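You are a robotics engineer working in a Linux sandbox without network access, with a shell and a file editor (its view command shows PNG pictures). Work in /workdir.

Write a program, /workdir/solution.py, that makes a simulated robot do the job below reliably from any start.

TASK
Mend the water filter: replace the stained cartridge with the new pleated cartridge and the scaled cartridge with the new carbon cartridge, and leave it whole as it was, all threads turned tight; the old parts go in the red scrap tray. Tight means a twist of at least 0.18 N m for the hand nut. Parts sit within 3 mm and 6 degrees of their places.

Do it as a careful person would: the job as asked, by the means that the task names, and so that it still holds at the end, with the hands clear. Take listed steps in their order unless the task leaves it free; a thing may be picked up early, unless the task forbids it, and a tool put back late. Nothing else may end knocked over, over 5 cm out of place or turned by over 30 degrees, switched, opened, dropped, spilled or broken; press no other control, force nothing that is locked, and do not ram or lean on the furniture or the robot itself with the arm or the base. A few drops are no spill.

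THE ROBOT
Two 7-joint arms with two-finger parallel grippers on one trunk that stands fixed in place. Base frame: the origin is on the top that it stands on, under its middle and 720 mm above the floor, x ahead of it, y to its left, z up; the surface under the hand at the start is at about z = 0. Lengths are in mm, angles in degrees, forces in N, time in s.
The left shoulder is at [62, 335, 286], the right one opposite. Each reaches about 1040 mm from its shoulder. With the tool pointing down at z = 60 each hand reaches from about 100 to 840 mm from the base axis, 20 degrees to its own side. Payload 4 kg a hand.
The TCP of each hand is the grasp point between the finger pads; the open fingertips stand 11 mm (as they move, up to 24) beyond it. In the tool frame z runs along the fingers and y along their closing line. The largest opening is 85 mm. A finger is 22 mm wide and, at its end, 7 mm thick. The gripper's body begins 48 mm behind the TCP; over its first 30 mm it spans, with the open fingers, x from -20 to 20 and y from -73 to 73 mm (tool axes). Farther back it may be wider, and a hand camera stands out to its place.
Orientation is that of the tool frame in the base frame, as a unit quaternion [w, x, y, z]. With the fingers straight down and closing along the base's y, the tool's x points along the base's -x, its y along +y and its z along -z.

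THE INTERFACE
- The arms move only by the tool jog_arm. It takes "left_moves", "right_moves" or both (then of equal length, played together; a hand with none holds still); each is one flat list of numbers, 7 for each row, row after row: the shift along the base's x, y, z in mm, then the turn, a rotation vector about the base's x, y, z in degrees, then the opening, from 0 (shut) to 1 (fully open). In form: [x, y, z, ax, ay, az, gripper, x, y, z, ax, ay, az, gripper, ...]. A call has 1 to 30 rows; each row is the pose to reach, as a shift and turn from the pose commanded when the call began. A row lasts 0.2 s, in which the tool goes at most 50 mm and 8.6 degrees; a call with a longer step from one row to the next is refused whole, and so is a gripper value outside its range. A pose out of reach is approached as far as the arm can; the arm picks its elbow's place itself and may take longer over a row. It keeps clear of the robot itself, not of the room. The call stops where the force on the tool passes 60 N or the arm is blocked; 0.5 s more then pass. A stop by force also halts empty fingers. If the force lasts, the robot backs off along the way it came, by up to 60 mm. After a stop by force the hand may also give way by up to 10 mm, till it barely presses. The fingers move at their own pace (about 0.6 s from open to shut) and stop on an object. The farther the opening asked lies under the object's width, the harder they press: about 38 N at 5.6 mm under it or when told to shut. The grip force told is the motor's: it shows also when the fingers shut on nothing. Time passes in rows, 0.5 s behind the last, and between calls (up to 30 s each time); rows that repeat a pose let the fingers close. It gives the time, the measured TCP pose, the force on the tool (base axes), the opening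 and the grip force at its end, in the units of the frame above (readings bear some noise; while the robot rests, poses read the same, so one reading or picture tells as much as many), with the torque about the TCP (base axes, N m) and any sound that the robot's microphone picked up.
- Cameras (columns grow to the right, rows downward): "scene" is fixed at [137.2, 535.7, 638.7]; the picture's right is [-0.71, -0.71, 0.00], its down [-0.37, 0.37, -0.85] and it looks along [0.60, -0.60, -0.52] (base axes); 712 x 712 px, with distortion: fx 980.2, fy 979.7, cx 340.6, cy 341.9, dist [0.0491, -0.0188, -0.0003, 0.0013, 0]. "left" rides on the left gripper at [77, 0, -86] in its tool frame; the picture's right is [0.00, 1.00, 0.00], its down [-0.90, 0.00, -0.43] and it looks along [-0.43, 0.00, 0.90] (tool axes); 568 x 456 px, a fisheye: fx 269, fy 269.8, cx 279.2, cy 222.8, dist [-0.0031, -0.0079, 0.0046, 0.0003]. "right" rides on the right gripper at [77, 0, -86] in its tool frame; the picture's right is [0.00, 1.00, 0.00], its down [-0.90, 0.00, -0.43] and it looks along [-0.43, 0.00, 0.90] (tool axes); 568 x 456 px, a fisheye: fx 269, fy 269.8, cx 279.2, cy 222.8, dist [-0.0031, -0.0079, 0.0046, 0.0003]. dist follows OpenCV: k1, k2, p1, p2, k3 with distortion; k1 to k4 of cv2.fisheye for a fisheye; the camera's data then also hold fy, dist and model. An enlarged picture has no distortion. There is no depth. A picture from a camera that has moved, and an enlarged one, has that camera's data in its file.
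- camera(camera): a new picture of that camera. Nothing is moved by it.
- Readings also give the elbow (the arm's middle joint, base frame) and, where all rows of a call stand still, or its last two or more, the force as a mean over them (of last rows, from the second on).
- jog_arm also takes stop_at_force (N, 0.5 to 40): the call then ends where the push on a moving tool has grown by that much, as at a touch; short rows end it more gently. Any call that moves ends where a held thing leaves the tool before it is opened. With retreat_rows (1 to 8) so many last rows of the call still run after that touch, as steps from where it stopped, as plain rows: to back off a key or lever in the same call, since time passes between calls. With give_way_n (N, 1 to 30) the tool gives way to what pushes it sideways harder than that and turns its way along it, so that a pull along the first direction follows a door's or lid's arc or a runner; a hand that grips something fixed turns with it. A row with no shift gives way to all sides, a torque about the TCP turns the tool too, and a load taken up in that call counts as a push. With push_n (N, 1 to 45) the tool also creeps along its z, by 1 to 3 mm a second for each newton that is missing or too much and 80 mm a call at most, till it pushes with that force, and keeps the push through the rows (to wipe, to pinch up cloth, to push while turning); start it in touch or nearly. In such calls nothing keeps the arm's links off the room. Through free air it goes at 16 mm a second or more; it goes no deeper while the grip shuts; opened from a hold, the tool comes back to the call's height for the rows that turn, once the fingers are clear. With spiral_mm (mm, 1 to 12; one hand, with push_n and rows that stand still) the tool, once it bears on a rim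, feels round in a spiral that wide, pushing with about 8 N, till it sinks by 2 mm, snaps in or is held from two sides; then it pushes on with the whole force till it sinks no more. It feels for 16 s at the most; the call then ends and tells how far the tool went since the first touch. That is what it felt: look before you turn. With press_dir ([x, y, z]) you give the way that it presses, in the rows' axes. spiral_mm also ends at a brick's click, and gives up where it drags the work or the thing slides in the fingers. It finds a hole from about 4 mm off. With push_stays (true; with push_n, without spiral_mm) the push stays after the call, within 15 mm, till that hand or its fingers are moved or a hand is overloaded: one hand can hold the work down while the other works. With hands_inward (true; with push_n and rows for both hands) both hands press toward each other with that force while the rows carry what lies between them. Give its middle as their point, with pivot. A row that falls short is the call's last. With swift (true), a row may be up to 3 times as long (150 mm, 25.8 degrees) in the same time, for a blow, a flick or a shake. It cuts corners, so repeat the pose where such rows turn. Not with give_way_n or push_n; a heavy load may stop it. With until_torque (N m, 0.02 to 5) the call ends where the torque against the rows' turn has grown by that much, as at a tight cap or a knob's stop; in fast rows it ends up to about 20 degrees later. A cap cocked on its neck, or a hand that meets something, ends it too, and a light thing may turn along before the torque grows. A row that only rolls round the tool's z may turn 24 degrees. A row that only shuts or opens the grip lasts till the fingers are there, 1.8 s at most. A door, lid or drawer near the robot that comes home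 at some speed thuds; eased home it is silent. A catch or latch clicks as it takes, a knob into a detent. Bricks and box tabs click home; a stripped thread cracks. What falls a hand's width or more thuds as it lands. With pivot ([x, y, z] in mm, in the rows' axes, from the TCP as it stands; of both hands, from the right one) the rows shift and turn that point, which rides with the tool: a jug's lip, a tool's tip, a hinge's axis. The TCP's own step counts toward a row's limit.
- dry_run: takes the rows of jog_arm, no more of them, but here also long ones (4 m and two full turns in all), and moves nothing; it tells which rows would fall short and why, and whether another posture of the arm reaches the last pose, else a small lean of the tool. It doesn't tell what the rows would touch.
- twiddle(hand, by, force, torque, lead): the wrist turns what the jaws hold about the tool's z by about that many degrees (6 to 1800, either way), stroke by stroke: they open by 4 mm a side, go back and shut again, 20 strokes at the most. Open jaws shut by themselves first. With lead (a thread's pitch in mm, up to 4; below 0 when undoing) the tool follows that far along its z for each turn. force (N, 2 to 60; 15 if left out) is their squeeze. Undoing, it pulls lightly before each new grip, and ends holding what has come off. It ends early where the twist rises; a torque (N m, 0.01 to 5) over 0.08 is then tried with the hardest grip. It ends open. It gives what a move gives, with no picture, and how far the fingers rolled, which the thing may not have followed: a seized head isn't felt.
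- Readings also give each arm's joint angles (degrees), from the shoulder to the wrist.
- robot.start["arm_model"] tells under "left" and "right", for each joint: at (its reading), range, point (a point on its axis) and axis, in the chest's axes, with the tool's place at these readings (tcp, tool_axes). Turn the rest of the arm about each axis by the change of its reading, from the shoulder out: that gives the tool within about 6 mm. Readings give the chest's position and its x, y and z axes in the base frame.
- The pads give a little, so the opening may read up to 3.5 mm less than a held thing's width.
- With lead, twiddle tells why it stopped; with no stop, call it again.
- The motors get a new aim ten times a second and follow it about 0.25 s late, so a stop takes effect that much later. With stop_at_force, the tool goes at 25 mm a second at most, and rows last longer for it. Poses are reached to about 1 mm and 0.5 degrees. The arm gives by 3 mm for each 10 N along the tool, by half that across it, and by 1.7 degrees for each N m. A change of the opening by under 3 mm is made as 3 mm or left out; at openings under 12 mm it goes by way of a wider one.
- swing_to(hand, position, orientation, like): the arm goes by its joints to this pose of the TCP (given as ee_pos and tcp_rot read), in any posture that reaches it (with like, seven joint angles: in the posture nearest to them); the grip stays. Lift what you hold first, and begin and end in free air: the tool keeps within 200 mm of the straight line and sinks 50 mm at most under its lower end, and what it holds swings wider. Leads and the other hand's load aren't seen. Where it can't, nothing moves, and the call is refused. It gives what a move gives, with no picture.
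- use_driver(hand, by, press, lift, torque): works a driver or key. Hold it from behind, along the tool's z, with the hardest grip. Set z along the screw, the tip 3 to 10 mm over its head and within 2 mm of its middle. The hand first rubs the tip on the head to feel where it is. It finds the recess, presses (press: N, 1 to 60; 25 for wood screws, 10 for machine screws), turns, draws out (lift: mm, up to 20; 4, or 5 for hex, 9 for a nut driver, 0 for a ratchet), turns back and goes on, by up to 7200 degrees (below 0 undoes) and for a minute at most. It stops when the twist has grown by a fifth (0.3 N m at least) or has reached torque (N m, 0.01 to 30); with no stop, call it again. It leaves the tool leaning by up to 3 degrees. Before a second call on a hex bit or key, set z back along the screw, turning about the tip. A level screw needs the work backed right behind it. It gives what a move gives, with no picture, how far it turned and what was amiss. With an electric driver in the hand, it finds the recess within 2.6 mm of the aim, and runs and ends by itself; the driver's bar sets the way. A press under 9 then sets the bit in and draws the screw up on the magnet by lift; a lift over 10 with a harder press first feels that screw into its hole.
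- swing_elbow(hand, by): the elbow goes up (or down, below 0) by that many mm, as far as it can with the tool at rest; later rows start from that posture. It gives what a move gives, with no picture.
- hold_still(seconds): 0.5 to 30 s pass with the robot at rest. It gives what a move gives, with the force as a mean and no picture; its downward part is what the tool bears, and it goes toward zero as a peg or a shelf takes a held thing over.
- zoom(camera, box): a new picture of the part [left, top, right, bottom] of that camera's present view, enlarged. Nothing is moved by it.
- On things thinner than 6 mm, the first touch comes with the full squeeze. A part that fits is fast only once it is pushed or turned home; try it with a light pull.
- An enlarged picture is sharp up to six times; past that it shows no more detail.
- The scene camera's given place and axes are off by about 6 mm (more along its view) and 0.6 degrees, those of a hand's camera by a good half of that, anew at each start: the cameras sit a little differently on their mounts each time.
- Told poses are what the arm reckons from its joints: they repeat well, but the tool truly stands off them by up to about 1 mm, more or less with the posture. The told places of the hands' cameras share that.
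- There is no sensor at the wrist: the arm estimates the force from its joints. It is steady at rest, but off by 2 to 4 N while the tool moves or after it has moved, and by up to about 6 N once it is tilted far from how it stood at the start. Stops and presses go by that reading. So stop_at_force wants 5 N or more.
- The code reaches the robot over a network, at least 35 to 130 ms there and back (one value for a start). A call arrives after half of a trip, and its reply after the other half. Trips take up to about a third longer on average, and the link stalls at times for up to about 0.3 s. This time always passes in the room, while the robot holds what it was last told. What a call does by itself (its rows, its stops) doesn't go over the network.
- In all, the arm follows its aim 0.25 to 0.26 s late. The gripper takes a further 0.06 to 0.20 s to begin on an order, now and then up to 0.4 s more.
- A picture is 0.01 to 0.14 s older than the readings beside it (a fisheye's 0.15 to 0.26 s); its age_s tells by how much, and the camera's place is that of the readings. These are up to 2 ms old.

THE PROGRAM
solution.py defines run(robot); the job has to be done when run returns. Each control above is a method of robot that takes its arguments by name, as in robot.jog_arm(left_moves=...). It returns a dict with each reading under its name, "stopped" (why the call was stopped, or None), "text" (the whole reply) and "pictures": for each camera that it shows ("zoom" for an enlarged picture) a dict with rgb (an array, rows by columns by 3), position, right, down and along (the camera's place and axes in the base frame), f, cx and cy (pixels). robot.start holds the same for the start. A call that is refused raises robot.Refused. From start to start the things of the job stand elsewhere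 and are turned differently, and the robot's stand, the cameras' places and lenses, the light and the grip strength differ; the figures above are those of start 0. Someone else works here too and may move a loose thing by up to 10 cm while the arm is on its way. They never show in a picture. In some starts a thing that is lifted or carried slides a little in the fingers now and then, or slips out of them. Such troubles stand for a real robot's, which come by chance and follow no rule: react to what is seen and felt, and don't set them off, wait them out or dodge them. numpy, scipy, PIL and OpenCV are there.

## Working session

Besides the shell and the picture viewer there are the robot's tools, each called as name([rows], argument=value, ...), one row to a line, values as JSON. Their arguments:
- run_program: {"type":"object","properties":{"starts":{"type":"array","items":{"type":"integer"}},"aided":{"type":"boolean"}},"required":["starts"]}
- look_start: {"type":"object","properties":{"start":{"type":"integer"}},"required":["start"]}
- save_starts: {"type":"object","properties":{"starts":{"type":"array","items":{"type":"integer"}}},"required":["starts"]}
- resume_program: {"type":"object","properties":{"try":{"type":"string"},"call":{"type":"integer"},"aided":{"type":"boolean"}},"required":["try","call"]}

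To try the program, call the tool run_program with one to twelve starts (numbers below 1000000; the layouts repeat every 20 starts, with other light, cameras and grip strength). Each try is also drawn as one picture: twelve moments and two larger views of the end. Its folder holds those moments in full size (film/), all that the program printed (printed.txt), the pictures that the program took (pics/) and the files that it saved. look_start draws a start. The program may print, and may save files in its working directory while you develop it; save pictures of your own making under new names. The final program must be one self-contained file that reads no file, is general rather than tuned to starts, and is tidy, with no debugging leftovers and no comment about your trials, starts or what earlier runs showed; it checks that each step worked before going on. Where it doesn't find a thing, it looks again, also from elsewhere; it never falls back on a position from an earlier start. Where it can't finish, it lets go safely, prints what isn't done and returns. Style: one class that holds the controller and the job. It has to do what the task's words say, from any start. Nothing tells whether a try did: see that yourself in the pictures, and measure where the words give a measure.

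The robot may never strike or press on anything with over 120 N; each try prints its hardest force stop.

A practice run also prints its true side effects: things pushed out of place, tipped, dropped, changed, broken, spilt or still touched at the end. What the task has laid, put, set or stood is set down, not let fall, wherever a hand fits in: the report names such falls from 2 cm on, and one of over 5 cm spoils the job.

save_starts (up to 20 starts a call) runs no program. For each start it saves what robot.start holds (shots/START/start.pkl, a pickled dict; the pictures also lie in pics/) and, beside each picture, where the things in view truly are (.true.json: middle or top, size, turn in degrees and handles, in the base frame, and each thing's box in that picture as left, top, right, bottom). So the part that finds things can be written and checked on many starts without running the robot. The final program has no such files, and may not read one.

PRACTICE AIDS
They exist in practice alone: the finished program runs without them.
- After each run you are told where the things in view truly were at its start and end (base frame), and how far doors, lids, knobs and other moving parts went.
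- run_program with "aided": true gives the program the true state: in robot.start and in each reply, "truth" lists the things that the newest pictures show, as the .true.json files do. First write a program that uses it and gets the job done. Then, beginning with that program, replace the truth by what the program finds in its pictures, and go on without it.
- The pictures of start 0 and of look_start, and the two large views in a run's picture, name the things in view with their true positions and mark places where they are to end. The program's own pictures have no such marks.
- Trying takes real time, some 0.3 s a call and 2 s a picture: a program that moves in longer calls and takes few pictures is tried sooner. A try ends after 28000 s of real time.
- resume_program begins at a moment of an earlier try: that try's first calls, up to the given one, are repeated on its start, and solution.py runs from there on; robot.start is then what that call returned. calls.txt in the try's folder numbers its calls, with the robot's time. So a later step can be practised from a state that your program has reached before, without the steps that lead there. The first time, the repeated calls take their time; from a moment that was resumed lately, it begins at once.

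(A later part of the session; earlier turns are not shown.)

```bash
cd /workdir; cut -c1-330 runs/014_start3/printed.txt | head -90; cat shots/3/pics/*left.true.json | python3 -c "import json,sys; d=json.load(sys.stdin); print(d)" | cut -c1-3000; ls shots/3/pics
```

```text
roll -132.19347005529553 t 7.3 6 hd 55.8 tilt 0.3 [283.3, 40.3, 238.8] [0.4, -0.1, -0.9] 0.02 53.3 J -124.4 175.5 nut -90.0 [285.0, 40.0, 160.0] 0 foot -90.0 [285.0, 40.0, 90.0] eft hand out of reach, approached as far as the arm can: row 7 (row 7: joint 6, 7 at its end (1 is at the sho
roll -257 t 8.1 6 hd 55.3 tilt 0.2 [282.2, 41.0, 239.0] [1.0, 0.9, 0.9] -0.12 53.3 J -124.4 175.6 nut -90.0 [285.0, 40.0, 160.0] 0 foot -90.0 [285.0, 40.0, 90.0] eft hand out of reach, approached as far as the arm can: row 1 (row 1: joint 6, 7 at its end (1 is at the sho
roll 0 t 14.8 14 hd 150.7 tilt 0.2 [285.0, 40.1, 174.4] [0.1, -0.8, 0.9] -0.09 36.0 J -97.0 94.6 nut -90.0 [285.0, 40.0, 160.0] 0 foot -90.0 [285.0, 40.0, 90.0] 
roll 45 t 17.4 25 hd -164.5 tilt 0.1 [285.0, 40.4, 174.2] [-1.2, 4.2, 14.5] -0.07 36.0 J -87.8 57.2 nut -45.0 [285.0, 40.0, 160.0] 0 foot -90.0 [285.0, 40.0, 90.0] 
roll 270 t 25.5 54 hd 105.7 tilt 0.1 [284.7, 39.4, 175.2] [-1.9, 1.3, 6.6] -0.09 36.0 J -13.1 -163.2 nut -135.0 [285.0, 40.0, 161.0] 0 foot -90.0 [285.0, 40.0, 90.0] 
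roll 0 t 26.9 57 hd 105.8 tilt 0.1 [284.7, 39.4, 175.1] [1.1, 0.4, -0.6] -0.06 49.6 J -13.1 -163.3 nut -135.0 [285.0, 40.0, 161.0] 0 foot -90.0 [285.0, 40.0, 90.0] 
roll -315 t 32.3 62 hd 150.5 tilt 0.5 [284.9, 39.7, 172.6] [-1.1, 0.1, -0.9] -0.03 49.6 J -102.9 90.7 nut -135.0 [285.0, 40.0, 161.0] 0 foot -90.0 [285.0, 40.0, 90.0] 
roll 0 t 34.5 66 hd 151.0 tilt 0.3 [284.9, 40.0, 176.5] [-0.9, 1.6, -1.1] -0.07 34.7 J -102.6 90.3 nut -135.0 [285.0, 40.0, 161.0] 0 foot -90.0 [285.0, 40.0, 90.0] 
roll 315 t 43.7 102 hd 105.9 tilt 0.3 [284.7, 39.8, 177.7] [-2.7, 1.4, 5.1] -0.13 34.7 J -19.3 -166.4 nut 180.0 [285.0, 40.0, 162.0] 0 foot -90.0 [285.0, 40.0, 90.0] 
roll 0 t 45.3 106 hd 105.9 tilt 0.3 [284.8, 39.7, 177.7] [0.8, 0.4, -1.3] -0.16 49.9 J -19.2 -166.5 nut 180.0 [285.0, 40.0, 162.0] 0 foot -90.0 [285.0, 40.0, 90.0] 
roll -315 t 50.6 110 hd 151.0 tilt 0.3 [285.5, 40.5, 174.4] [0.9, 0.8, -0.2] 0.01 49.9 J -102.3 90.1 nut 180.0 [285.0, 40.0, 162.0] 0 foot -90.0 [285.0, 40.0, 90.0] 
roll 0 t 52.9 113 hd 151.0 tilt 0.2 [284.6, 40.2, 177.2] [1.0, 0.6, -0.6] -0.05 36.0 J -102.6 90.5 nut 180.0 [285.0, 40.0, 162.0] 0 foot -90.0 [285.0, 40.0, 90.0] 
roll 315 t 62.1 145 hd 105.7 tilt 0.3 [284.6, 40.2, 178.3] [0.6, 0.7, 5.3] -0.15 36.0 J -19.2 -166.2 nut 135.0 [285.0, 40.0, 163.0] 0 foot -90.0 [285.0, 40.0, 90.0] 
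roll 0 t 63.7 149 hd 105.7 tilt 0.3 [284.6, 40.2, 178.4] [1.8, 0.0, -2.3] -0.12 49.6 J -19.1 -166.1 nut 135.0 [285.0, 40.0, 163.0] 0 foot -90.0 [285.0, 40.0, 90.0] 
roll -315 t 69.0 153 hd 150.5 tilt 0.2 [284.5, 39.5, 175.0] [0.3, 0.5, 0.0] 0.11 49.6 J -102.4 90.7 nut 135.0 [285.0, 40.0, 163.0] 0 foot -90.0 [285.0, 40.0, 90.0] 
roll 0 t 71.2 157 hd 151.2 tilt 0.1 [285.5, 39.6, 178.6] [1.8, -1.1, -1.3] -0.09 34.7 J -102.5 90.5 nut 135.0 [285.0, 40.0, 163.0] 0 foot -90.0 [285.0, 40.0, 90.0] 
roll 315 t 80.5 193 hd 106.1 tilt 0.2 [285.2, 38.9, 179.7] [-1.1, 0.2, 5.6] -0.17 34.7 J -19.2 -166.0 nut 90.0 [285.0, 40.0, 164.0] 0 foot -90.0 [285.0, 40.0, 90.0] 
roll 0 t 81.9 196 hd 106.1 tilt 0.2 [285.2, 38.9, 179.7] [0.9, 1.9, -0.6] -0.19 49.9 J -19.2 -166.1 nut 90.0 [285.0, 40.0, 164.0] 0 foot -90.0 [285.0, 40.0, 90.0] 
roll -315 t 87.2 200 hd 150.9 tilt 0.2 [285.4, 40.6, 176.2] [1.2, 0.2, -0.6] -0.07 49.9 J -102.5 90.6 nut 90.0 [285.0, 40.0, 164.0] 0 foot -90.0 [285.0, 40.0, 90.0] 
roll 0 t 89.4 204 hd 151.0 tilt 0.5 [285.2, 39.6, 179.1] [0.9, 1.4, -1.7] -0.08 36.0 J -102.3 90.8 nut 90.0 [285.0, 40.0, 164.0] 0 foot -90.0 [285.0, 40.0, 90.0] 
roll 315 t 98.7 236 hd 106.0 tilt 0.2 [284.9, 39.5, 179.8] [-0.1, 2.7, 3.8] -0.16 36.0 J -18.9 -166.4 nut 45.0 [285.0, 40.0, 165.0] 0 foot -90.0 [285.0, 40.0, 90.0] 
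roll 0 t 100.1 239 hd 106.0 tilt 0.2 [284.9, 39.5, 179.8] [0.5, 2.1, -1.1] -0.14 49.6 J -18.9 -166.3 nut 45.0 [285.0, 40.0, 165.0] 0 foot -90.0 [285.0, 40.0, 90.0] 
roll -315 t 105.4 243 hd 150.9 tilt 0.2 [285.2, 39.8, 177.1] [0.0, 0.8, 1.2] -0.15 49.6 J -102.4 90.8 nut 45.0 [285.0, 40.0, 165.0] 0 foot -90.0 [285.0, 40.0, 90.0] 
roll 0 t 107.6 247 hd 151.0 tilt 0.3 [285.0, 39.9, 179.6] [1.3, 1.4, -1.3] -0.12 34.7 J -102.4 90.8 nut 45.0 [285.0, 40.0, 165.0] 0 foot -90.0 [285.0, 40.0, 90.0] 
roll 315 t 116.9 280 hd 106.0 tilt 0.1 [285.0, 39.6, 180.8] [0.0, 1.2, 4.1] -0.02 34.7 J -19.0 -166.2 nut 0.0 [286.0, 39.0, 166.0] 0 foot -90.0 [286.0, 39.0, 90.0] 
roll 0 t 118.3 283 hd 106.0 tilt 0.1 [285.0, 39.6, 180.7] [0.4, 0.3, -0.7] -0.02 49.6 J -18.9 -166.1 nut 0.0 [286.0, 39.0, 166.0] 0 foot -90.0 [286.0, 39.0, 90.0] 
roll -315 t 123.6 287 hd 150.8 tilt 0.1 [284.8, 40.2, 178.3] [1.1, 0.7, 0.4] -0.07 49.6 J -102.5 90.9 nut 0.0 [286.0, 39.0, 166.0] 0 foot -90.0 [286.0, 39.0, 90.0] 
roll 0 t 126.1 291 hd 150.9 tilt 0.0 [284.5, 40.1, 181.1] [0.3, 1.3, -0.7] -0.03 36.0 J -102.6 91.0 nut 0.0 [286.0, 39.0, 166.0] 0 foot -90.0 [286.0, 39.0, 90.0] 
roll 315 t 135.4 322 hd 106.3 tilt 0.3 [285.5, 39.8, 182.0] [0.1, -0.2, 4.5] -0.05 36.0 J -19.0 -166.2 nut -45.0 [286.0, 39.0, 167.0] 0 foot -90.0 [286.0, 39.0, 90.0] 
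roll 0 t 136.8 325 hd 106.3 tilt 0.1 [285.4, 39.9, 182.0] [1.1, -1.0, -0.9] -0.04 49.6 J -18.9 -166.1 nut -45.0 [286.0, 39.0, 167.0] 0 foot -90.0 [286.0, 39.0, 90.0] 
roll -315 t 142.1 329 hd 150.5 tilt 0.1 [285.1, 40.2, 179.5] [1.1, 0.3, -0.6] -0.11 49.6 J -102.6 91.3 nut -45.0 [286.0, 39.0, 167.0] 0 foot -90.0 [286.0, 39.0, 90.0] 
roll 0 t 144.6 334 hd 151.0 tilt 0.2 [284.8, 39.4, 182.3] [0.9, 0.6, -2.4] -0.13 34.7 J -102.6 91.0 nut -45.0 [285.0, 39.0, 167.0] 0 foot -90.0 [286.0, 39.0, 90.0] 
roll 315 t 153.8 365 hd 106.0 tilt 0.3 [285.3, 39.4, 182.2] [-0.6, 1.5, 4.7] -0.09 34.7 J -18.9 -166.3 nut -90.0 [286.0, 39.0, 167.0] 0 foot -90.0 [286.0, 39.0, 90.0] 
roll 0 t 155.3 368 hd 105.9 tilt 0.3 [285.2, 39.5, 182.2] [0.8, 0.4, -0.5] 0.01 49.9 J -18.9 -166.1 nut -90.0 [286.0, 39.0, 167.0] 0 foot -90.0 [286.0, 39.0, 90.0] 
roll -315 t 160.6 371 hd 151.1 tilt 0.1 [284.5, 39.7, 179.6] [1.7, 2.3, -0.6] -0.06 49.9 J -101.2 91.5 nut -90.0 [286.0, 39.0, 167.0] 0 foot -90.0 [286.0, 39.0, 90.0] 
roll 0 t 162.8 373 hd 150.8 tilt 0.2 [285.3, 40.0, 182.2] [-1.1, 0.4, 0.3] -0.02 36.0 J -101.4 92.1 nut -89.0 [286.0, 40.0, 167.0] 0 foot -90.0 [286.0, 39.0, 90.0] 
roll 315 t 172.0 395 hd 105.8 tilt 0.1 [285.5, 39.7, 182.1] [0.7, 1.6, 4.6] -0.01 36.0 J -17.7 -165.0 nut -134.0 [286.0, 39.0, 167.0] 0 foot -90.0 [286.0, 39.0, 90.0] 
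roll 0 t 173.2 397 hd 105.8 tilt 0.3 [285.5, 40.0, 210.1] [-0.8, -0.1, -2.2] -0.1 36.0 J -17.8 -164.1 nut -134.0 [286.0, 40.0, 195.0] 0 foot -90.0 [286.0, 39.0, 90.0] 
56 down 177.0 [284.8, 39.5, 169.7] [-0.7, 0.7, 1.9] [-0.11, -0.11, 0.01] 52.7 
roll -315 t 186.2 436 hd 150.7 tilt 0.3 [285.2, 39.4, 165.7] [0.7, 0.4, 6.6] -0.08 38.8 J -88.2 100.2 nut -134.0 [286.0, 39.0, 167.0] 0 foot -90.0 [286.0, 39.0, 90.0] 
roll 0 t 187.7 439 hd 150.6 tilt 0.3 [285.3, 39.4, 165.7] [0.5, -0.4, -1.0] -0.03 48.7 J -88.2 100.3 nut -134.0 [286.0, 39.0, 167.0] 0 foot -90.0 [286.0, 39.0, 90.0] 
roll 315 t 192.5 442 hd 105.7 tilt 0.2 [285.3, 39.4, 163.1] [-0.1, 0.0, 0.4] -0.07 48.7 J 99.8 -94.8 nut -134.0 [286.0, 39.0, 167.0] 0 foot -90.0 [286.0, 39.0, 90.0] 
roll 0 t 194.8 446 hd 105.8 tilt 0.3 [284.8, 40.7, 182.0] [1.7, 0.1, -0.7] -0.02 36.0 J 101.5 -96.4 nut -134.0 [286.0, 39.0, 167.0] 0 foot -90.0 [286.0, 39.0, 90.0] 
roll -315 t 204.0 476 hd 151.2 tilt 0.3 [283.5, 40.5, 180.8] [-2.2, 2.3, 5.4] -0.07 36.0 J 12.2 161.9 nut -88.0 [286.0, 39.0, 166.0] 0 foot -90.0 [286.0, 39.0, 90.0] 
roll 0 t 205.6 479 hd 151.2 tilt 0.3 [283.5, 40.5, 180.8] [-0.3, 0.9, -1.9] -0.06 49.6 J 12.1 161.8 nut -88.0 [286.0, 39.0, 166.0] 0 foot -90.0 [286.0, 39.0, 90.0] 
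roll 315 t 210.9 484 hd 106.2 tilt 0.4 [284.5, 40.1, 177.9] [0.3, 1.4, -0.6] -0.02 49.6 J 101.7 -96.2 nut -88.0 [286.0, 39.0, 166.0] 0 foot -90.0 [286.0, 39.0, 90.0] 
roll 0 t 213.1 487 hd 105.6 tilt 0.3 [285.4, 40.4, 180.2] [-1.5, 0.8, 0.1] -0.03 34.7 J 101.3 -95.7 nut -88.0 [286.0, 39.0, 166.0] 0 foot -90.0 [286.0, 39.0, 90.0] 
roll -315 t 222.4 516 hd 150.5 tilt 0.5 [284.3, 40.0, 179.2] [-2.9, 0.9, 5.3] -0.06 34.7 J 12.0 163.0 nut -44.0 [286.0, 39.0, 165.0] 0 foot -90.0 [286.0, 39.0, 90.0] 
roll 0 t 223.8 518 hd 150.6 tilt 0.4 [284.3, 40.0, 179.2] [0.4, -0.2, -1.6] -0.09 49.6 J 11.9 162.9 nut -44.0 [286.0, 39.0, 165.0] 0 foot -90.0 [286.0, 39.0, 90.0] 
roll 315 t 229.3 522 hd 105.7 tilt 0.2 [285.5, 40.1, 176.6] [2.1, 2.2, -0.7] -0.12 49.6 J 102.6 -94.1 nut -44.0 [286.0, 39.0, 165.0] 0 foot -90.0 [286.0, 39.0, 90.0] 
roll 0 t 232.0 527 hd 105.7 tilt 0.2 [285.2, 40.3, 179.6] [0.4, 1.2, -2.0] 0.02 36.0 J 102.9 -94.3 nut -44.0 [286.0, 39.0, 165.0] 0 foot -90.0 [286.0, 39.0, 90.0] 
roll -315 t 241.3 559 hd 150.8 tilt 0.3 [284.3, 40.1, 178.5] [-1.4, 0.8, 5.5] -0.15 36.0 J 13.9 163.5 nut 2.0 [286.0, 39.0, 164.0] 0 foot -90.0 [286.0, 39.0, 90.0] 
roll 0 t 242.7 562 hd 150.8 tilt 0.3 [284.3, 40.1, 178.5] [-0.3, -0.6, -1.3] -0.08 49.6 J 13.8 163.4 nut 2.0 [286.0, 39.0, 164.0] 0 foot -90.0 [286.0, 39.0, 90.0] 
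roll 315 t 248.2 567 hd 105.9 tilt 0.2 [284.6, 40.2, 175.5] [-1.6, -0.3, 0.3] -0.04 49.6 J 106.6 -91.4 nut 2.0 [286.0, 39.0, 164.0] 0 foot -90.0 [286.0, 39.0, 90.0] 
roll 0 t 250.9 571 hd 105.7 tilt 0.2 [285.2, 40.0, 179.3] [-1.0, 1.4, -1.1] -0.17 34.7 J 106.8 -91.5 nut 2.0 [286.0, 39.0, 164.0] 0 foot -90.0 [286.0, 39.0, 90.0] 
roll -315 t 262.5 614 hd 150.8 tilt 0.4 [284.5, 40.2, 177.8] [-2.2, 0.2, 6.4] -0.12 34.7 J 18.6 165.2 nut 46.0 [286.0, 40.0, 163.0] 0 foot -90.0 [286.0, 40.0, 90.0] 
roll 0 t 264.1 617 hd 150.8 tilt 0.4 [284.5, 40.1, 177.9] [0.5, -0.4, 0.0] -0.19 49.9 J 18.6 165.1 nut 46.0 [286.0, 40.0, 163.0] 0 foot -90.0 [286.0, 40.0, 90.0] 
roll 315 t 269.6 621 hd 105.7 tilt 0.2 [285.0, 39.5, 175.0] [0.0, 1.1, 0.9] -0.03 49.9 J 105.5 -91.8 nut 46.0 [286.0, 40.0, 163.0] 0 foot -90.0 [286.0, 40.0, 90.0] 
roll 0 t 271.8 625 hd 105.6 tilt 0.2 [285.2, 40.4, 178.1] [1.1, -2.2, 0.1] 0.08 36.0 J 105.8 -91.8 nut 46.0 [286.0, 40.0, 163.0] 0 foot -90.0 [286.0, 40.0, 90.0] 
roll -315 t 281.0 655 hd 150.5 tilt 0.2 [284.5, 40.3, 176.6] [-3.8, 1.6, 6.2] -0.19 36.0 J 17.4 164.9 nut 91.0 [286.0, 40.0, 162.0] 0 foot -90.0 [286.0, 40.0, 90.0] 
roll 0 t 282.4 658 hd 150.5 tilt 0.2 [284.5, 40.2, 176.6] [-0.6, -0.2, -0.9] -0.14 49.6 J 17.3 164.8 nut 91.0 [286.0, 40.0, 162.0] 0 foot -90.0 [286.0, 40.0, 90.0] 
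roll 315 t 287.7 662 hd 105.9 tilt 0.5 [285.0, 39.8, 174.0] [0.9, 1.1, -0.8] -0.1 49.6 J 105.2 -92.3 nut 91.0 [286.0, 40.0, 162.0] 0 foot -90.0 [286.0, 40.0, 90.0] 
roll 0 t 290.2 667 hd 105.7 tilt 0.2 [285.5, 40.6, 176.9] [0.1, 0.2, -1.2] -0.13 34.7 J 105.1 -92.5 nut 91.0 [286.0, 40.0, 162.0] 0 foot -90.0 [286.0, 40.0, 90.0] 
roll -315 t 301.8 702 hd 150.7 tilt 0.7 [284.5, 40.5, 175.3] [-1.7, 1.4, 6.7] -0.1 34.7 J 16.5 165.1 nut 136.0 [286.0, 40.0, 161.0] 0 foot -90.0 [286.0, 40.0, 90.0] 
roll 0 t 303.4 705 hd 150.7 tilt 0.7 [284.5, 40.5, 175.3] [0.8, 0.7, -0.9] -0.1 49.9 J 16.4 165.0 nut 136.0 [286.0, 40.0, 161.0] 0 foot -90.0 [286.0, 40.0, 90.0] 
roll 315 t 308.9 707 hd 105.8 tilt 0.3 [285.0, 40.7, 172.8] [0.6, -0.4, -0.7] 0.01 49.9 J 104.2 -92.8 nut 136.0 [286.0, 40.0, 161.0] 0 foot -90.0 [286.0, 40.0, 90.0] 
roll 0 t 311.1 710 hd 105.5 tilt 0.4 [285.6, 39.9, 175.9] [2.5, 1.8, -1.3] 0.02 36.0 J 104.2 -92.8 nut 136.0 [286.0, 40.0, 161.0] 0 foot -90.0 [286.0, 40.0, 90.0] 
roll -315 t 320.1 743 hd 154.3 tilt 0.3 [284.9, 40.1, 173.9] [2.8, -0.5, -1.6] -0.31 35.6 J 16.1 161.0 nut -171.0 [286.0, 40.0, 160.0] 0 foot -90.0 [286.0, 40.0, 90.0]  stopped in row 15 (left hand): the torque grew by the amount asked; the commanded pose is now the measured one
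roll 0 t 321.5 746 hd 154.9 tilt 0.3 [284.9, 40.1, 173.9] [1.3, 0.3, -1.4] -0.13 49.6 J 16.3 160.5 nut -171.0 [286.0, 40.0, 160.0] 0 foot -90.0 [286.0, 40.0, 90.0] 
roll 0 t 325.3 750 hd 105.8 tilt 0.1 [285.4, 40.0, 175.4] [0.3, 1.2, -0.4] -0.07 35.6 J -52.9 175.1 nut -171.0 [286.0, 40.0, 160.0] 0 foot -90.0 [286.0, 40.0, 90.0] 
roll -15 t 327.3 758 hd 91.3 tilt 0.3 [285.5, 38.2, 172.7] [-0.4, 2.7, 18.2] 0.13 35.6 J -69.2 176.8 nut -173.0 [286.0, 40.0, 159.0] 0 foot -90.0 [286.0, 40.0, 90.0] 
roll 0 t 328.5 764 hd 91.1 tilt 0.3 [285.5, 38.2, 172.7] [-0.2, 2.5, 18.2] 0.06 35.6 J -71.1 175.4 nut -173.0 [286.0, 40.0, 159.0] 0 foot -90.0 [286.0, 40.0, 90.0] 
roll 0 t 330.3 768 hd 91.1 tilt 0.3 [285.5, 38.3, 172.8] [0.4, 0.9, -1.0] -0.15 49.6 J -71.1 175.4 nut -173.0 [286.0, 40.0, 160.0] 0 foot -90.0 [286.0, 40.0, 90.0] 
roll 0 t 331.7 773 hd 91.1 tilt 0.3 [285.5, 38.3, 172.9] [0.4, 0.8, -0.7] -0.15 35.6 J -71.2 175.4 nut -173.0 [286.0, 40.0, 160.0] 0 foot -90.0 [286.0, 40.0, 90.0] 
roll -15 t 333.7 782 hd 76.4 tilt 0.4 [284.6, 35.7, 172.5] [-2.0, -0.1, 17.7] 0.37 34.7 J -87.3 176.3 nut -178.0 [286.0, 40.0, 159.0] 0 foot -91.0 [286.0, 40.0, 90.0] 
roll 0 t 334.9 788 hd 76.0 tilt 0.4 [284.6, 35.7, 172.5] [-1.4, 0.1, 17.8] 0.18 34.7 J -88.9 175.3 nut -178.0 [286.0, 40.0, 159.0] 0 foot -91.0 [286.0, 40.0, 90.0] 
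roll 0 t 336.9 794 hd 75.9 tilt 0.4 [284.6, 35.7, 172.6] [1.7, 0.3, -0.3] -0.08 49.6 J -88.9 175.4 nut -178.0 [286.0, 40.0, 160.0] 0 foot -91.0 [286.0, 40.0, 90.0] 
roll 0 t 338.5 798 hd 75.9 tilt 0.4 [284.6, 35.7, 172.7] [2.0, 0.5, 0.3] -0.07 34.7 J -88.9 175.4 nut -178.0 [286.0, 40.0, 160.0] 0 foot -91.0 [286.0, 40.0, 90.0] 
roll -15 t 340.5 809 hd 61.5 tilt 0.0 [283.5, 35.6, 172.6] [-4.6, 4.5, 18.8] 0.41 34.7 J -107.3 175.8 nut 169.0 [286.0, 40.0, 159.0] 0 foot -91.0 [286.0, 40.0, 90.0] 
roll 0 t 341.7 815 hd 61.1 tilt 0.0 [283.5, 35.5, 172.7] [-3.6, 4.3, 18.2] 0.28 35.3 J -109.2 175.0 nut 169.0 [286.0, 40.0, 159.0] 0 foot -91.0 [286.0, 40.0, 90.0] 
solution.py:78: RuntimeWarning: invalid value encountered in arccos
  print('roll',deg,'t',l['clock'],int(time.time()-t0),'hd %.1f tilt %.1f'%(np.degrees(np.arctan2(R[1,0],R[0,0])),np.degrees(np.arccos(-R[2,2]))),l['left_ee_pos'],l['left_ft_force'],l['left_moment'][2],l['left_opening'],'J',l['left_joint angles'][2],l['left_joint angles'][6],'nut',y.get('yaw'),y.get('centre'),y.get('tilt'),'foot'
roll 0 t 343.7 820 hd 61.0 tilt nan [283.5, 35.6, 172.7] [0.2, 1.1, -0.3] -0.09 49.9 J -109.1 175.0 nut 169.0 [286.0, 40.0, 160.0] 0 foot -91.0 [286.0, 40.0, 90.0] 
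roll 0 t 345.3 824 hd 61.1 tilt 0.0 [283.5, 35.6, 172.8] [0.2, 1.1, 0.1] -0.05 34.7 J -109.1 175.0 nut 169.0 [286.0, 40.0, 160.0] 0 foot -91.0 [286.0, 40.0, 90.0] 
roll -15 t 346.5 830 hd 53.7 tilt 0.3 [282.8, 35.6, 172.5] [-0.7, 3.3, 18.0] 0.45 35.3 J -120.0 175.5 nut 163.0 [286.0, 40.0, 159.0] 0 foot -91.0 [286.0, 40.0, 90.0]  left hand out of reach, approached as far as the arm can: row 3 (row 3: joint 6, 7 at its end (1 is at the sho
roll 0 t 347.7 836 hd 53.3 tilt 0.3 [282.8, 35.6, 172.5] [-0.5, 2.7, 18.4] 0.24 35.3 J -122.4 174.6 nut 163.0 [286.0, 40.0, 159.0] 0 foot -91.0 [286.0, 40.0, 90.0] 
roll 0 t 349.7 841 hd 53.3 tilt 0.3 [282.7, 35.7, 172.6] [0.9, -1.0, -1.9] -0.06 49.3 J -122.3 174.7 nut 163.0 [286.0, 40.0, 160.0] 0 foot -91.0 [286.0, 40.0, 90.0] 
roll 0 t 351.3 846 hd 53.3 tilt 0.3 [282.7, 35.7, 172.7] [1.1, -1.1, -1.6] -0.06 35.3 J -122.3 174.7 nut 163.0 [286.0, 40.0, 160.0] 0 foot -91.0 [286.0, 40.0, 90.0] 
roll -15 t 352.1 849 hd 53.3 tilt 0.3 [282.7, 35.7, 172.7] [1.0, -1.2, -1.7] -0.05 35.3 J -122.3 174.6 nut 163.0 [286.0, 40.0, 160.0] 0 foot -91.0 [286.0, 40.0, 90.0]  left hand out of reach, approached as far as the arm can: row 1 (row 1: joint 6, 7 at its end (1 is at the sho
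roll 0 t 353.3 854 hd 53.3 tilt 0.3 [282.7, 35.7, 172.7] [1.1, -1.2, -1.7] -0.06 35.3 J -122.3 174.6 nut 163.0 [286.0, 40.0, 160.0] 0 foot -91.0 [286.0, 40.0, 90.0] 
{'time_s': 0.0, 'things': [{'name': 'new pleated cartridge', 'centre': [356.0, -196.0, 32.0], 'size': [42.0, 42.0, 47.0], 'yaw': 39.0, 'tilt': 0, 'foot_top_z': [8.0, 55.0], 'box': [25, 94, 62, 131]}, {'name': 'new carbon cartridge', 'centre': [280.0, -130.0, 32.0], 'size': [42.0, 42.0, 47.0], 'yaw': 63.0, 'tilt': 0, 'foot_top_z': [8.0, 55.0], 'box': [40, 42, 86, 90]}, {'name': 'filter bowl', 'centre': [285.0, 40.0, 85.0], 'size': [56.0, 55.0, 109.0], 'yaw': -90.0, 'tilt': 0, 'foot_top_z': [30.0, 139.0], 'box': [75, -5, 170, 80]}, {'name': 'sealing collar', 'centre': [285.0, 40.0, 142.0], 'size': [40.0, 40.0, 15.0], 'yaw': -90.0, 'tilt': 0, 'foot_top_z': [135.0, 150.0], 'box': [84, 8, 122, 53]}, {'name': 'hand nut', 'centre': [285.0, 40.0, 160.0], 'size': [36.0, 36.0, 20.0], 'yaw': -90.0, 'tilt': 0, 'foot_top_z': [150.0, 169.0], 'box': [66, 6, 113, 54]}, {'name': 'stained cartridge', 'centre': [285.0, 40.0, 62.0], 'size': [42.0, 42.0, 47.0], 'yaw': -90.0, 'tilt': 0, 'foot_top_z': [38.0, 85.0], 'box': [118, 20, 155, 62]}, {'name': 'scaled cartridge', 'centre': [285.0, 40.0, 109.0], 'size': [42.0, 42.0, 47.0], 'yaw': -90.0, 'tilt': 0, 'foot_top_z': [85.0, 132.0], 'box': [91, 7, 144, 62]}, {'name': 'red scrap tray', 'top': [285.0, 230.0, 12.0], 'size': [122.0, 92.0], 'yaw': -90.0}, {'name': 'water filter leaflet', 'centre': [635.0, 56.0, 133.0], 'size': [420.0, 193.0, 265.0], 'yaw': -90.0, 'tilt': 0, 'foot_top_z': [0.0, 265.0], 'box': [16, 189, 291, 389]}, {'name': 'red scrap tray', 'centre': [285.0, 230.0, 23.0], 'size': [130.0, 100.0, 30.0], 'yaw': -90.0, 'tilt': 0, 'foot_top_z': [8.0, 38.0], 'box': [206, -2,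 311, 66]}, {'name': 'blue work board', 'centre': [335.0, 40.0, 4.0], 'size': [700.0, 360.0, 8.0], 'yaw': -90.0, 'tilt': 0, 'foot_top_z': [0.0, 8.0], 'box': [-18, -30, 398, 197]}, {'name': 'water filter foot', 'centre': [285.0, 40.0, 90.0], 'size': [156.0, 112.0, 164.0], 'yaw': -90.0, 'tilt': 0, 'foot_top_z': [8.0, 172.0], 'box': [59, -6, 198, 101]}]}
000_left.json
000_left.png
000_left.true.json
000_right.json
000_right.png
000_right.true.json
000_scene.json
000_scene.png
000_scene.true.json
```

View /workdir/start0/pics/000_scene.png

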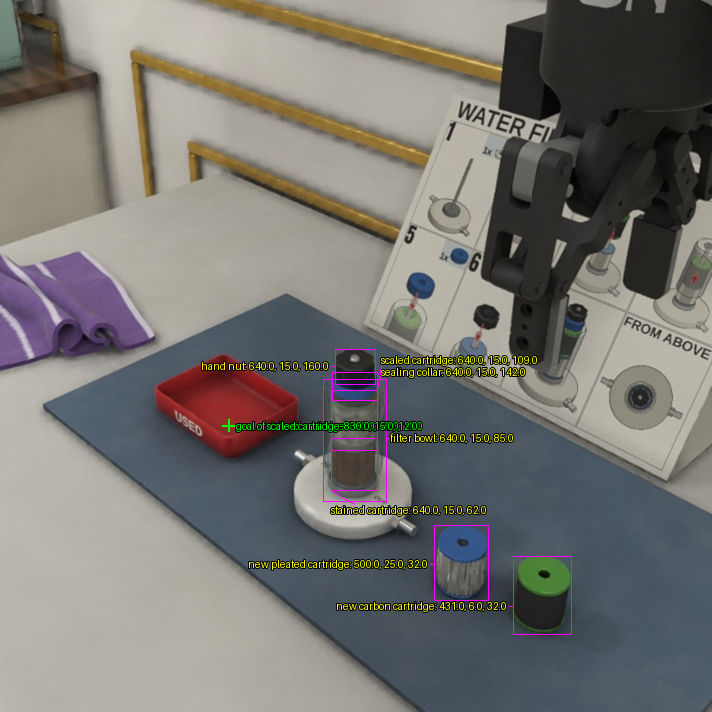

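```bash
cd /workdir; cat dev/mont.py; for r in 003 005 009 011; do echo $r; ls runs/${r}_start0/pics | grep png | tr '\n' ' '; done; python3 - <<'E'
import json,glob
for s in range(20):
    T={}
    for f in glob.glob(f'shots/{s}/pics/*.true.json'):
        for t in json.load(open(f))['things']:
            if 'centre' in t: T[t['name']]=t
    k=['hand nut','new pleated cartridge','new carbon cartridge']
    skip=k+['filter bowl','sealing collar','stained cartridge','scaled cartridge','red scrap tray','water filter leaflet','blue work board','water filter foot']
    print(s,[tuple(int(v) for v in T[n]['centre'][:2]) if n in T else None for n in k],[(n,[int(v) for v in t['centre']],[int(v) for v in t['size']]) for n,t in T.items() if n not in skip])
E
```

```text
import sys,cv2,numpy as np
out=sys.argv[1]; cols=int(sys.argv[2]); S=int(sys.argv[3]); fs=sys.argv[4:]
ims=[]
for f in fs:
    im=cv2.imread(f); k=S/max(im.shape[:2]); im=cv2.resize(im,None,fx=k,fy=k,interpolation=cv2.INTER_AREA if k<1 else cv2.INTER_CUBIC)
    c=np.zeros((S,S,3),np.uint8); c[:im.shape[0],:im.shape[1]]=im[:S,:S]; cv2.putText(c,f.split('/')[-1][:-4],(3,14),0,0.45,(0,255,255),1); ims.append(c)
while len(ims)%cols: ims.append(np.zeros((S,S,3),np.uint8))
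cv2.imwrite(out,np.vstack([np.hstack(ims[i:i+cols]) for i in range(0,len(ims),cols)]))
003
000_left.png 000_right.png 000_scene.png 003_left.png 004_zoom.png 008_left.png 010_left.png 013_left.png 016_left.png 019_left.png 020_scene.png 005
027_left.png 028_zoom.png 034_left.png 035_zoom.png 039_left.png 040_zoom.png 043_left.png 044_zoom.png 046_left.png 047_zoom.png 054_left.png 055_zoom.png 059_left.png 060_zoom.png 062_left.png 063_zoom.png 065_left.png 066_zoom.png 068_left.png 069_zoom.png 071_left.png 072_zoom.png 079_left.png 080_zoom.png 083_left.png 084_zoom.png 088_left.png 089_zoom.png 092_left.png 093_zoom.png 094_left.png 095_zoom.png 101_left.png 103_left.png 104_zoom.png 107_scene.png 109_left.png 110_zoom.png 112_left.png 113_zoom.png 114_left.png 115_zoom.png 121_left.png 123_left.png 124_zoom.png 009
127_zoom.png 129_right.png 132_left.png 133_zoom.png 136_left.png 137_zoom.png 141_left.png 142_zoom.png 143_left.png 144_zoom.png 150_left.png 151_zoom.png 154_left.png 155_zoom.png 158_left.png 159_zoom.png 163_left.png 164_zoom.png 165_left.png 166_zoom.png 172_left.png 173_zoom.png 175_left.png 176_zoom.png 178_left.png 179_zoom.png 181_left.png 182_zoom.png 186_left.png 187_zoom.png 192_left.png 193_zoom.png 202_left.png 203_zoom.png 207_left.png 208_zoom.png 011
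210_zoom.png 211_scene.png 213_scene.png 215_scene.png 217_scene.png 220_scene.png 222_scene.png 224_scene.png 226_scene.png 228_scene.png 232_left.png 233_zoom.png 235_scene.png 238_left.png 239_zoom.png 241_left.png 242_zoom.png 245_left.png 248_left.png 251_left.png 253_left.png 254_zoom.png 0 [(640, 15), (500, 25), (431, 6)] []
1 [(640, 15), (502, -4), (402, -26)] []
2 [(640, 15), (401, -42), (337, -24)] []
3 [(285, 40), (356, -196), (280, -130)] []
4 [(640, 15), (354, -46), (420, 25)] []
5 [(285, 40), (293, -90), (276, -264)] []
6 [(640, 15), (500, 25), (403, -20)] []
7 [(640, 15), (500, 25), (411, -17)] []
8 [(640, 15), (499, 9), (419, -33)] []
9 [(285, 40), (309, -113), (298, -216)] []
10 [(285, 40), (271, -235), (354, -183)] []
11 [(640, 15), (486, -6), (398, -30)] []
12 [(540, 15), (324, -47), (418, -4)] []
13 [(640, 15), (410, -41), (420, 25)] []
14 [(640, 15), (469, 20), (428, -60)] []
15 [(285, 40), (367, -192), (284, -96)] []
16 [(285, 40), (275, -100), (273, -216)] []
17 [(285, 40), (282, -253), (275, -96)] []
18 [(285, 40), (295, -166), (304, -236)] []
19 [(285, 40), (288, -205), (378, -174)] []
```

```bash
cd /workdir; python3 dev/mont.py tmp/m1.png 5 300 runs/005_start0/pics/*zoom.png; python3 dev/mont.py tmp/m2.png 5 300 runs/009_start0/pics/*zoom.png
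```

```text
(no output)
```

View /workdir/tmp/m1.png

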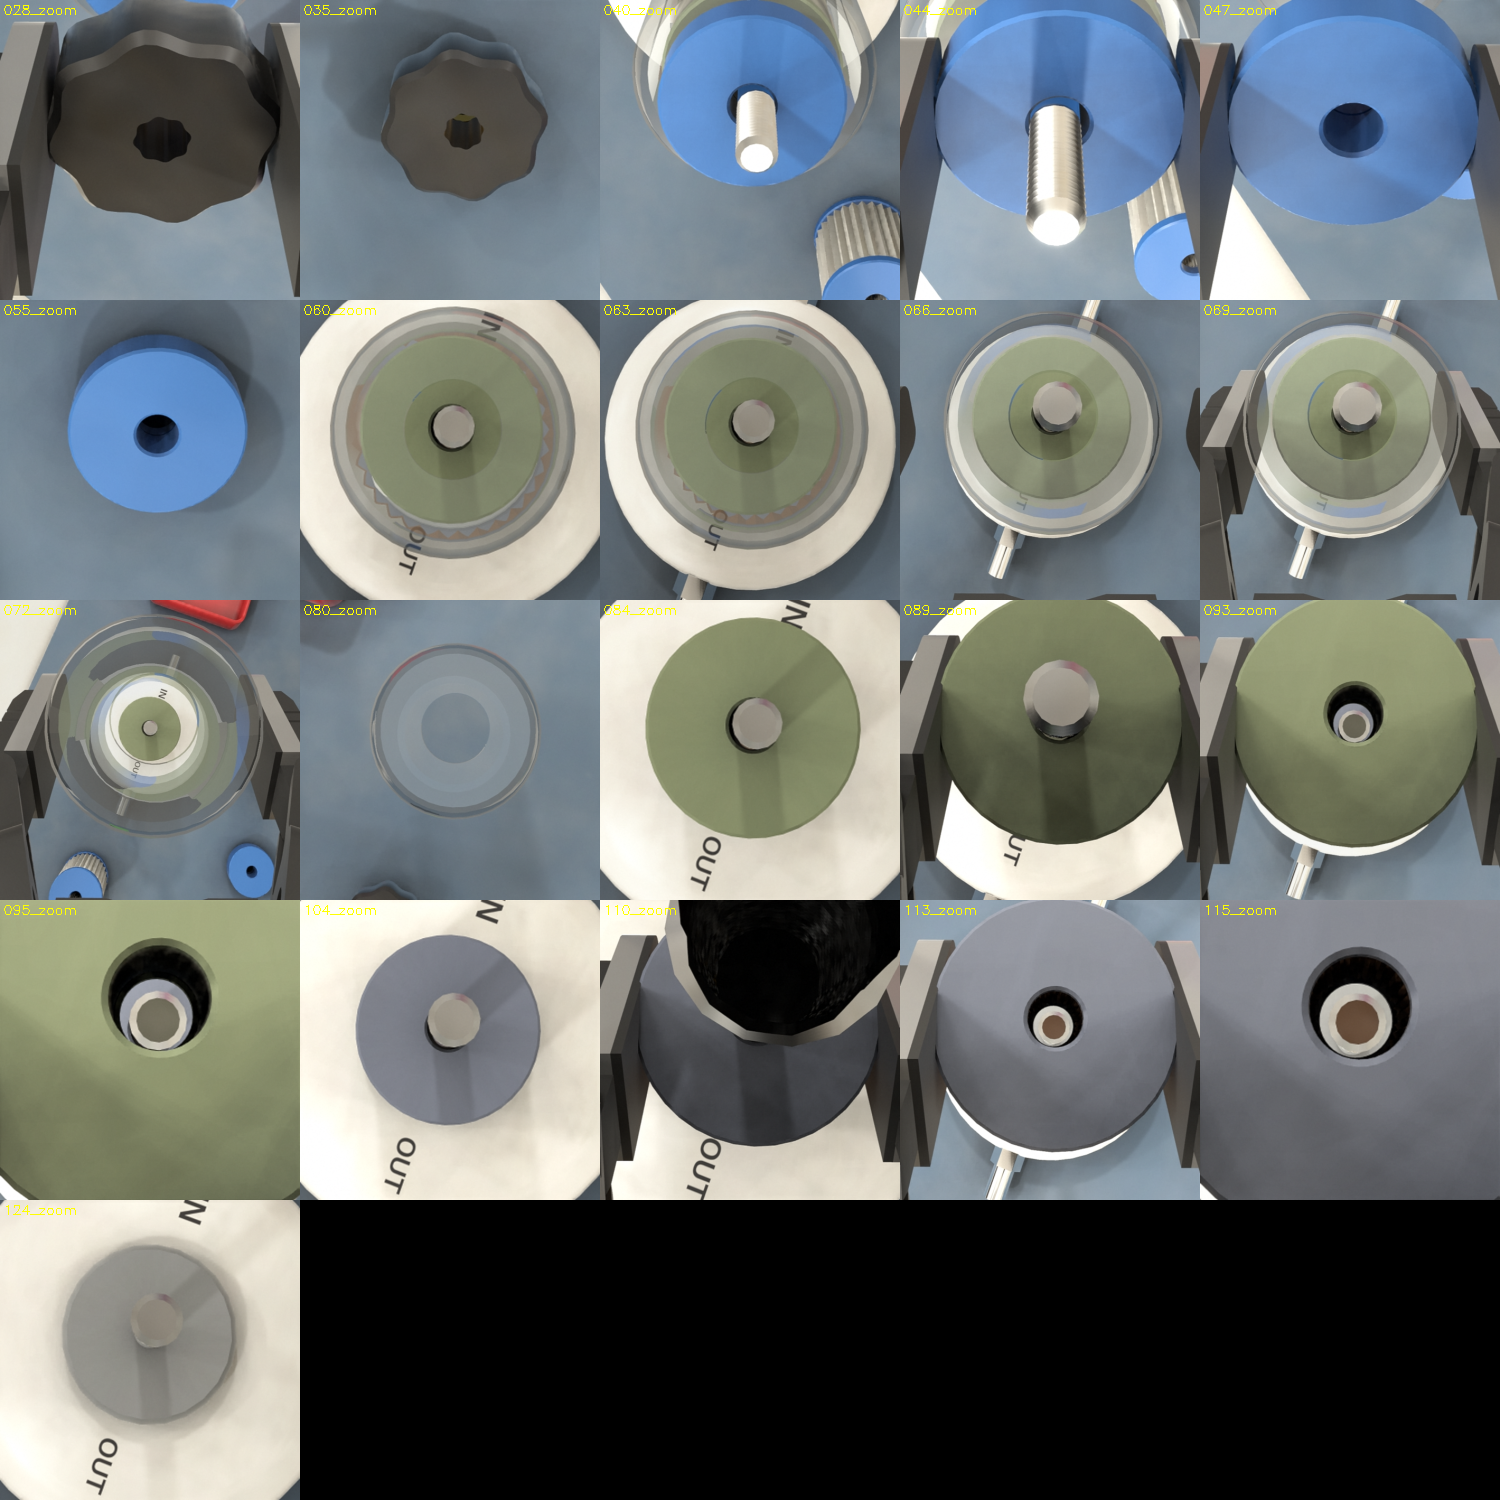

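View /workdir/tmp/m2.png

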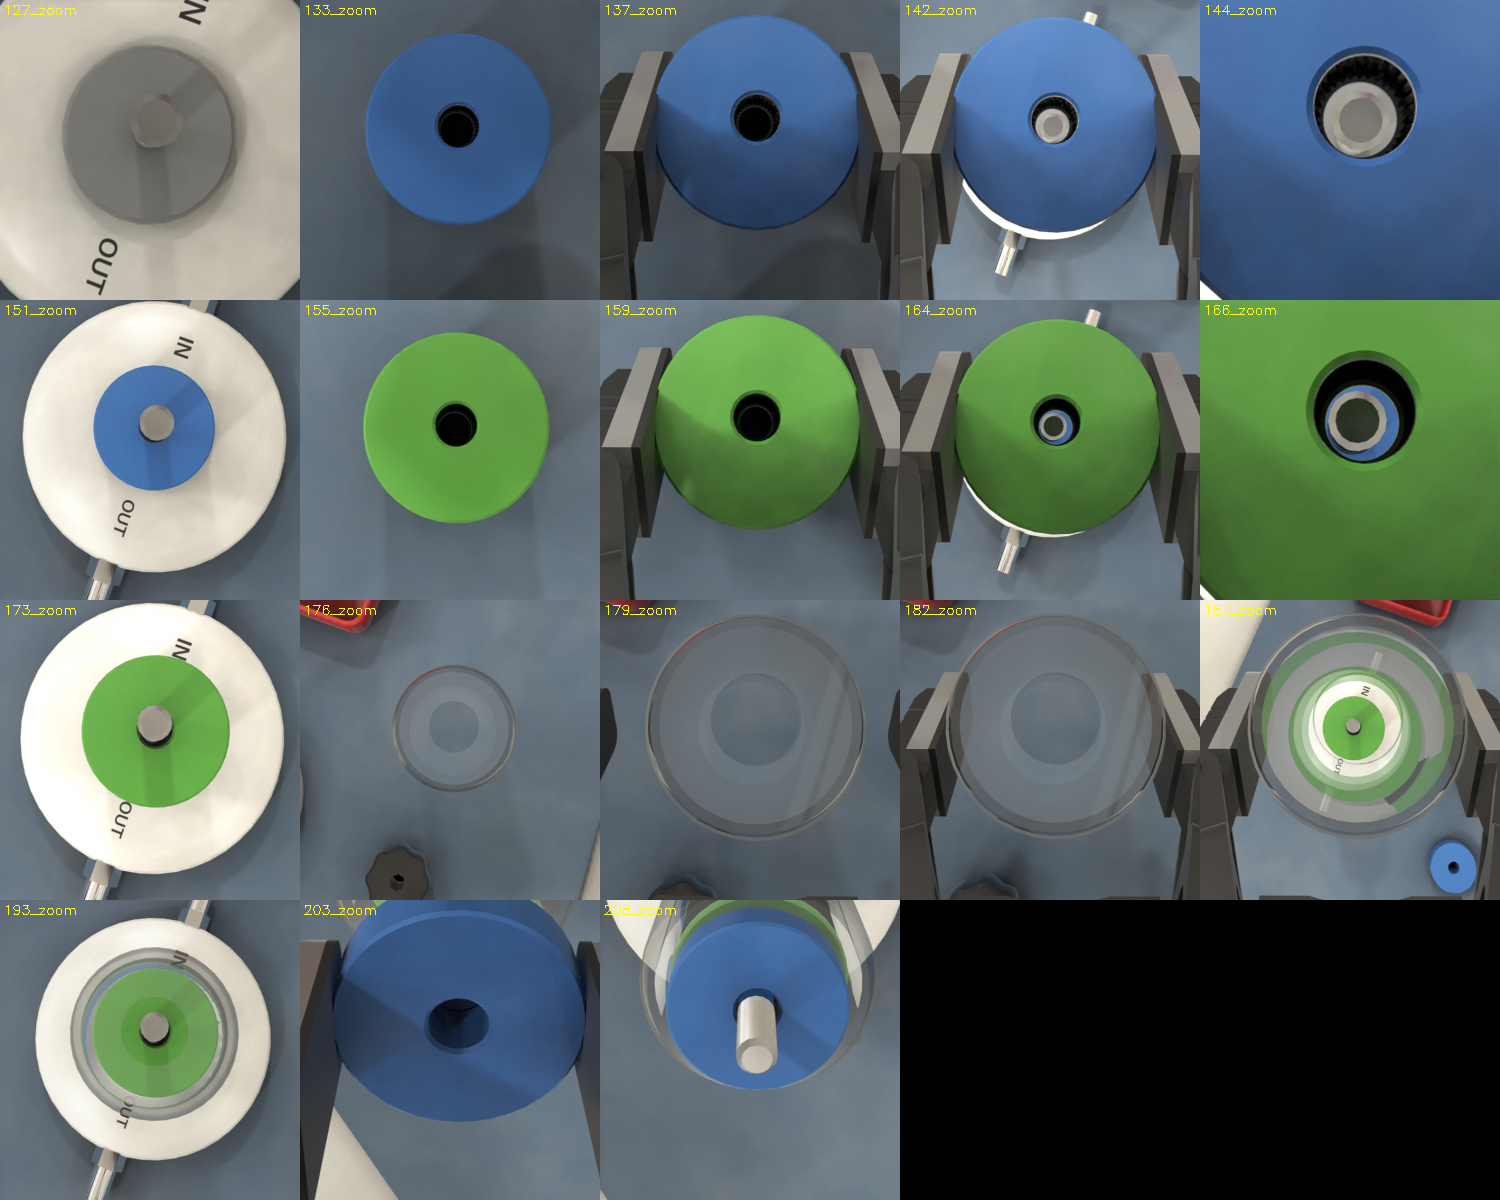

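```bash
cd /workdir; cat runs/009_start0/pics/133_zoom.json; echo; cat runs/009_start0/pics/132_left.json; echo; python3 - <<'E'
import pickle,numpy as np
d=pickle.load(open('shots/3/start.pkl','rb'))
print(d.keys())
print([ (j['range']) for j in d['arm_model']['left']['joints']] if 'joints' in d['arm_model']['left'] else d['arm_model']['left'])
for s in range(20):
    d=pickle.load(open(f'shots/{s}/start.pkl','rb'))
    print(s,d['left_ee_pos'],d['left_tcp_rot'],d['right_ee_pos'],d['chest position'],d['left']['f'],d['left']['rgb'].shape)
E
python3 dev/mont.py tmp/m1.png 5 380 $(for s in $(seq 0 19); do echo shots/$s/pics/000_left.png; done)
```

```text
{"position": [499.5, 24.7, 231.8], "right": [0.3428, -0.9394, 0.0007], "down": [-0.9108, -0.3325, -0.2448], "along": [0.2302, 0.0832, -0.9696], "f": 1402.4, "cx": 290.7, "cy": -79.4, "age_s": 0.19}
{"position": [499.5, 24.8, 231.8], "right": [0.3428, -0.9394, 0.0007], "down": [-0.9108, -0.3325, -0.245], "along": [0.2303, 0.0833, -0.9696], "f": 269.0, "cx": 279.2, "cy": 222.8, "fy": 269.8, "dist": [-0.0031, -0.0079, 0.0046, 0.0003], "model": "fisheye", "age_s": 0.163}
dict_keys(['stopped', 'text', 'clock', 'left_ee_pos', 'left_tcp_rot', 'left_ft_force', 'left_moment', 'left_opening', 'left_grasp_force', 'left_joint angles', 'left_elbow', 'right_ee_pos', 'right_tcp_rot', 'right_ft_force', 'right_moment', 'right_opening', 'right_grasp_force', 'right_joint angles', 'right_elbow', 'chest position', 'chest axes', 'pictures', 'arm_model'])
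{'at': [-25.38, 24.53, -55.5, 79.99, 20.02, 85.83, 150.89], 'range': [[-175.0, 175.0], [-126.0, 126.0], [-175.0, 175.0], [2.0, 145.0], [-175.0, 175.0], [-117.0, 117.0], [-175.0, 175.0]], 'point': [[60.0, 330.0, -128.3], [57.7, 334.9, 0.0], [133.9, 378.1, 191.4], [210.0, 410.2, 385.0], [388.9, 303.8, 371.9], [481.2, 252.3, 364.1], [480.9, 252.1, 196.6]], 'axis': [[0.0, 0.0, -1.0], [-0.4286, 0.9035, 0.0], [0.3751, 0.178, 0.9097], [0.4346, 0.8331, -0.3422], [0.8716, -0.4848, -0.0734], [0.486, 0.8739, -0.0008], [-0.001, -0.0003, -1.0]], 'slides': [False, False, False, False, False, False, False], 'tcp': [480.8, 252.1, 54.6], 'tool_axes': [[-1.0, -0.0005, 0.001], [-0.0005, 1.0, -0.0003], [-0.001, -0.0003, -1.0]]}Traceback (most recent call last):
  File "<stdin>", line 7, in <module>
KeyError: 'left'
```

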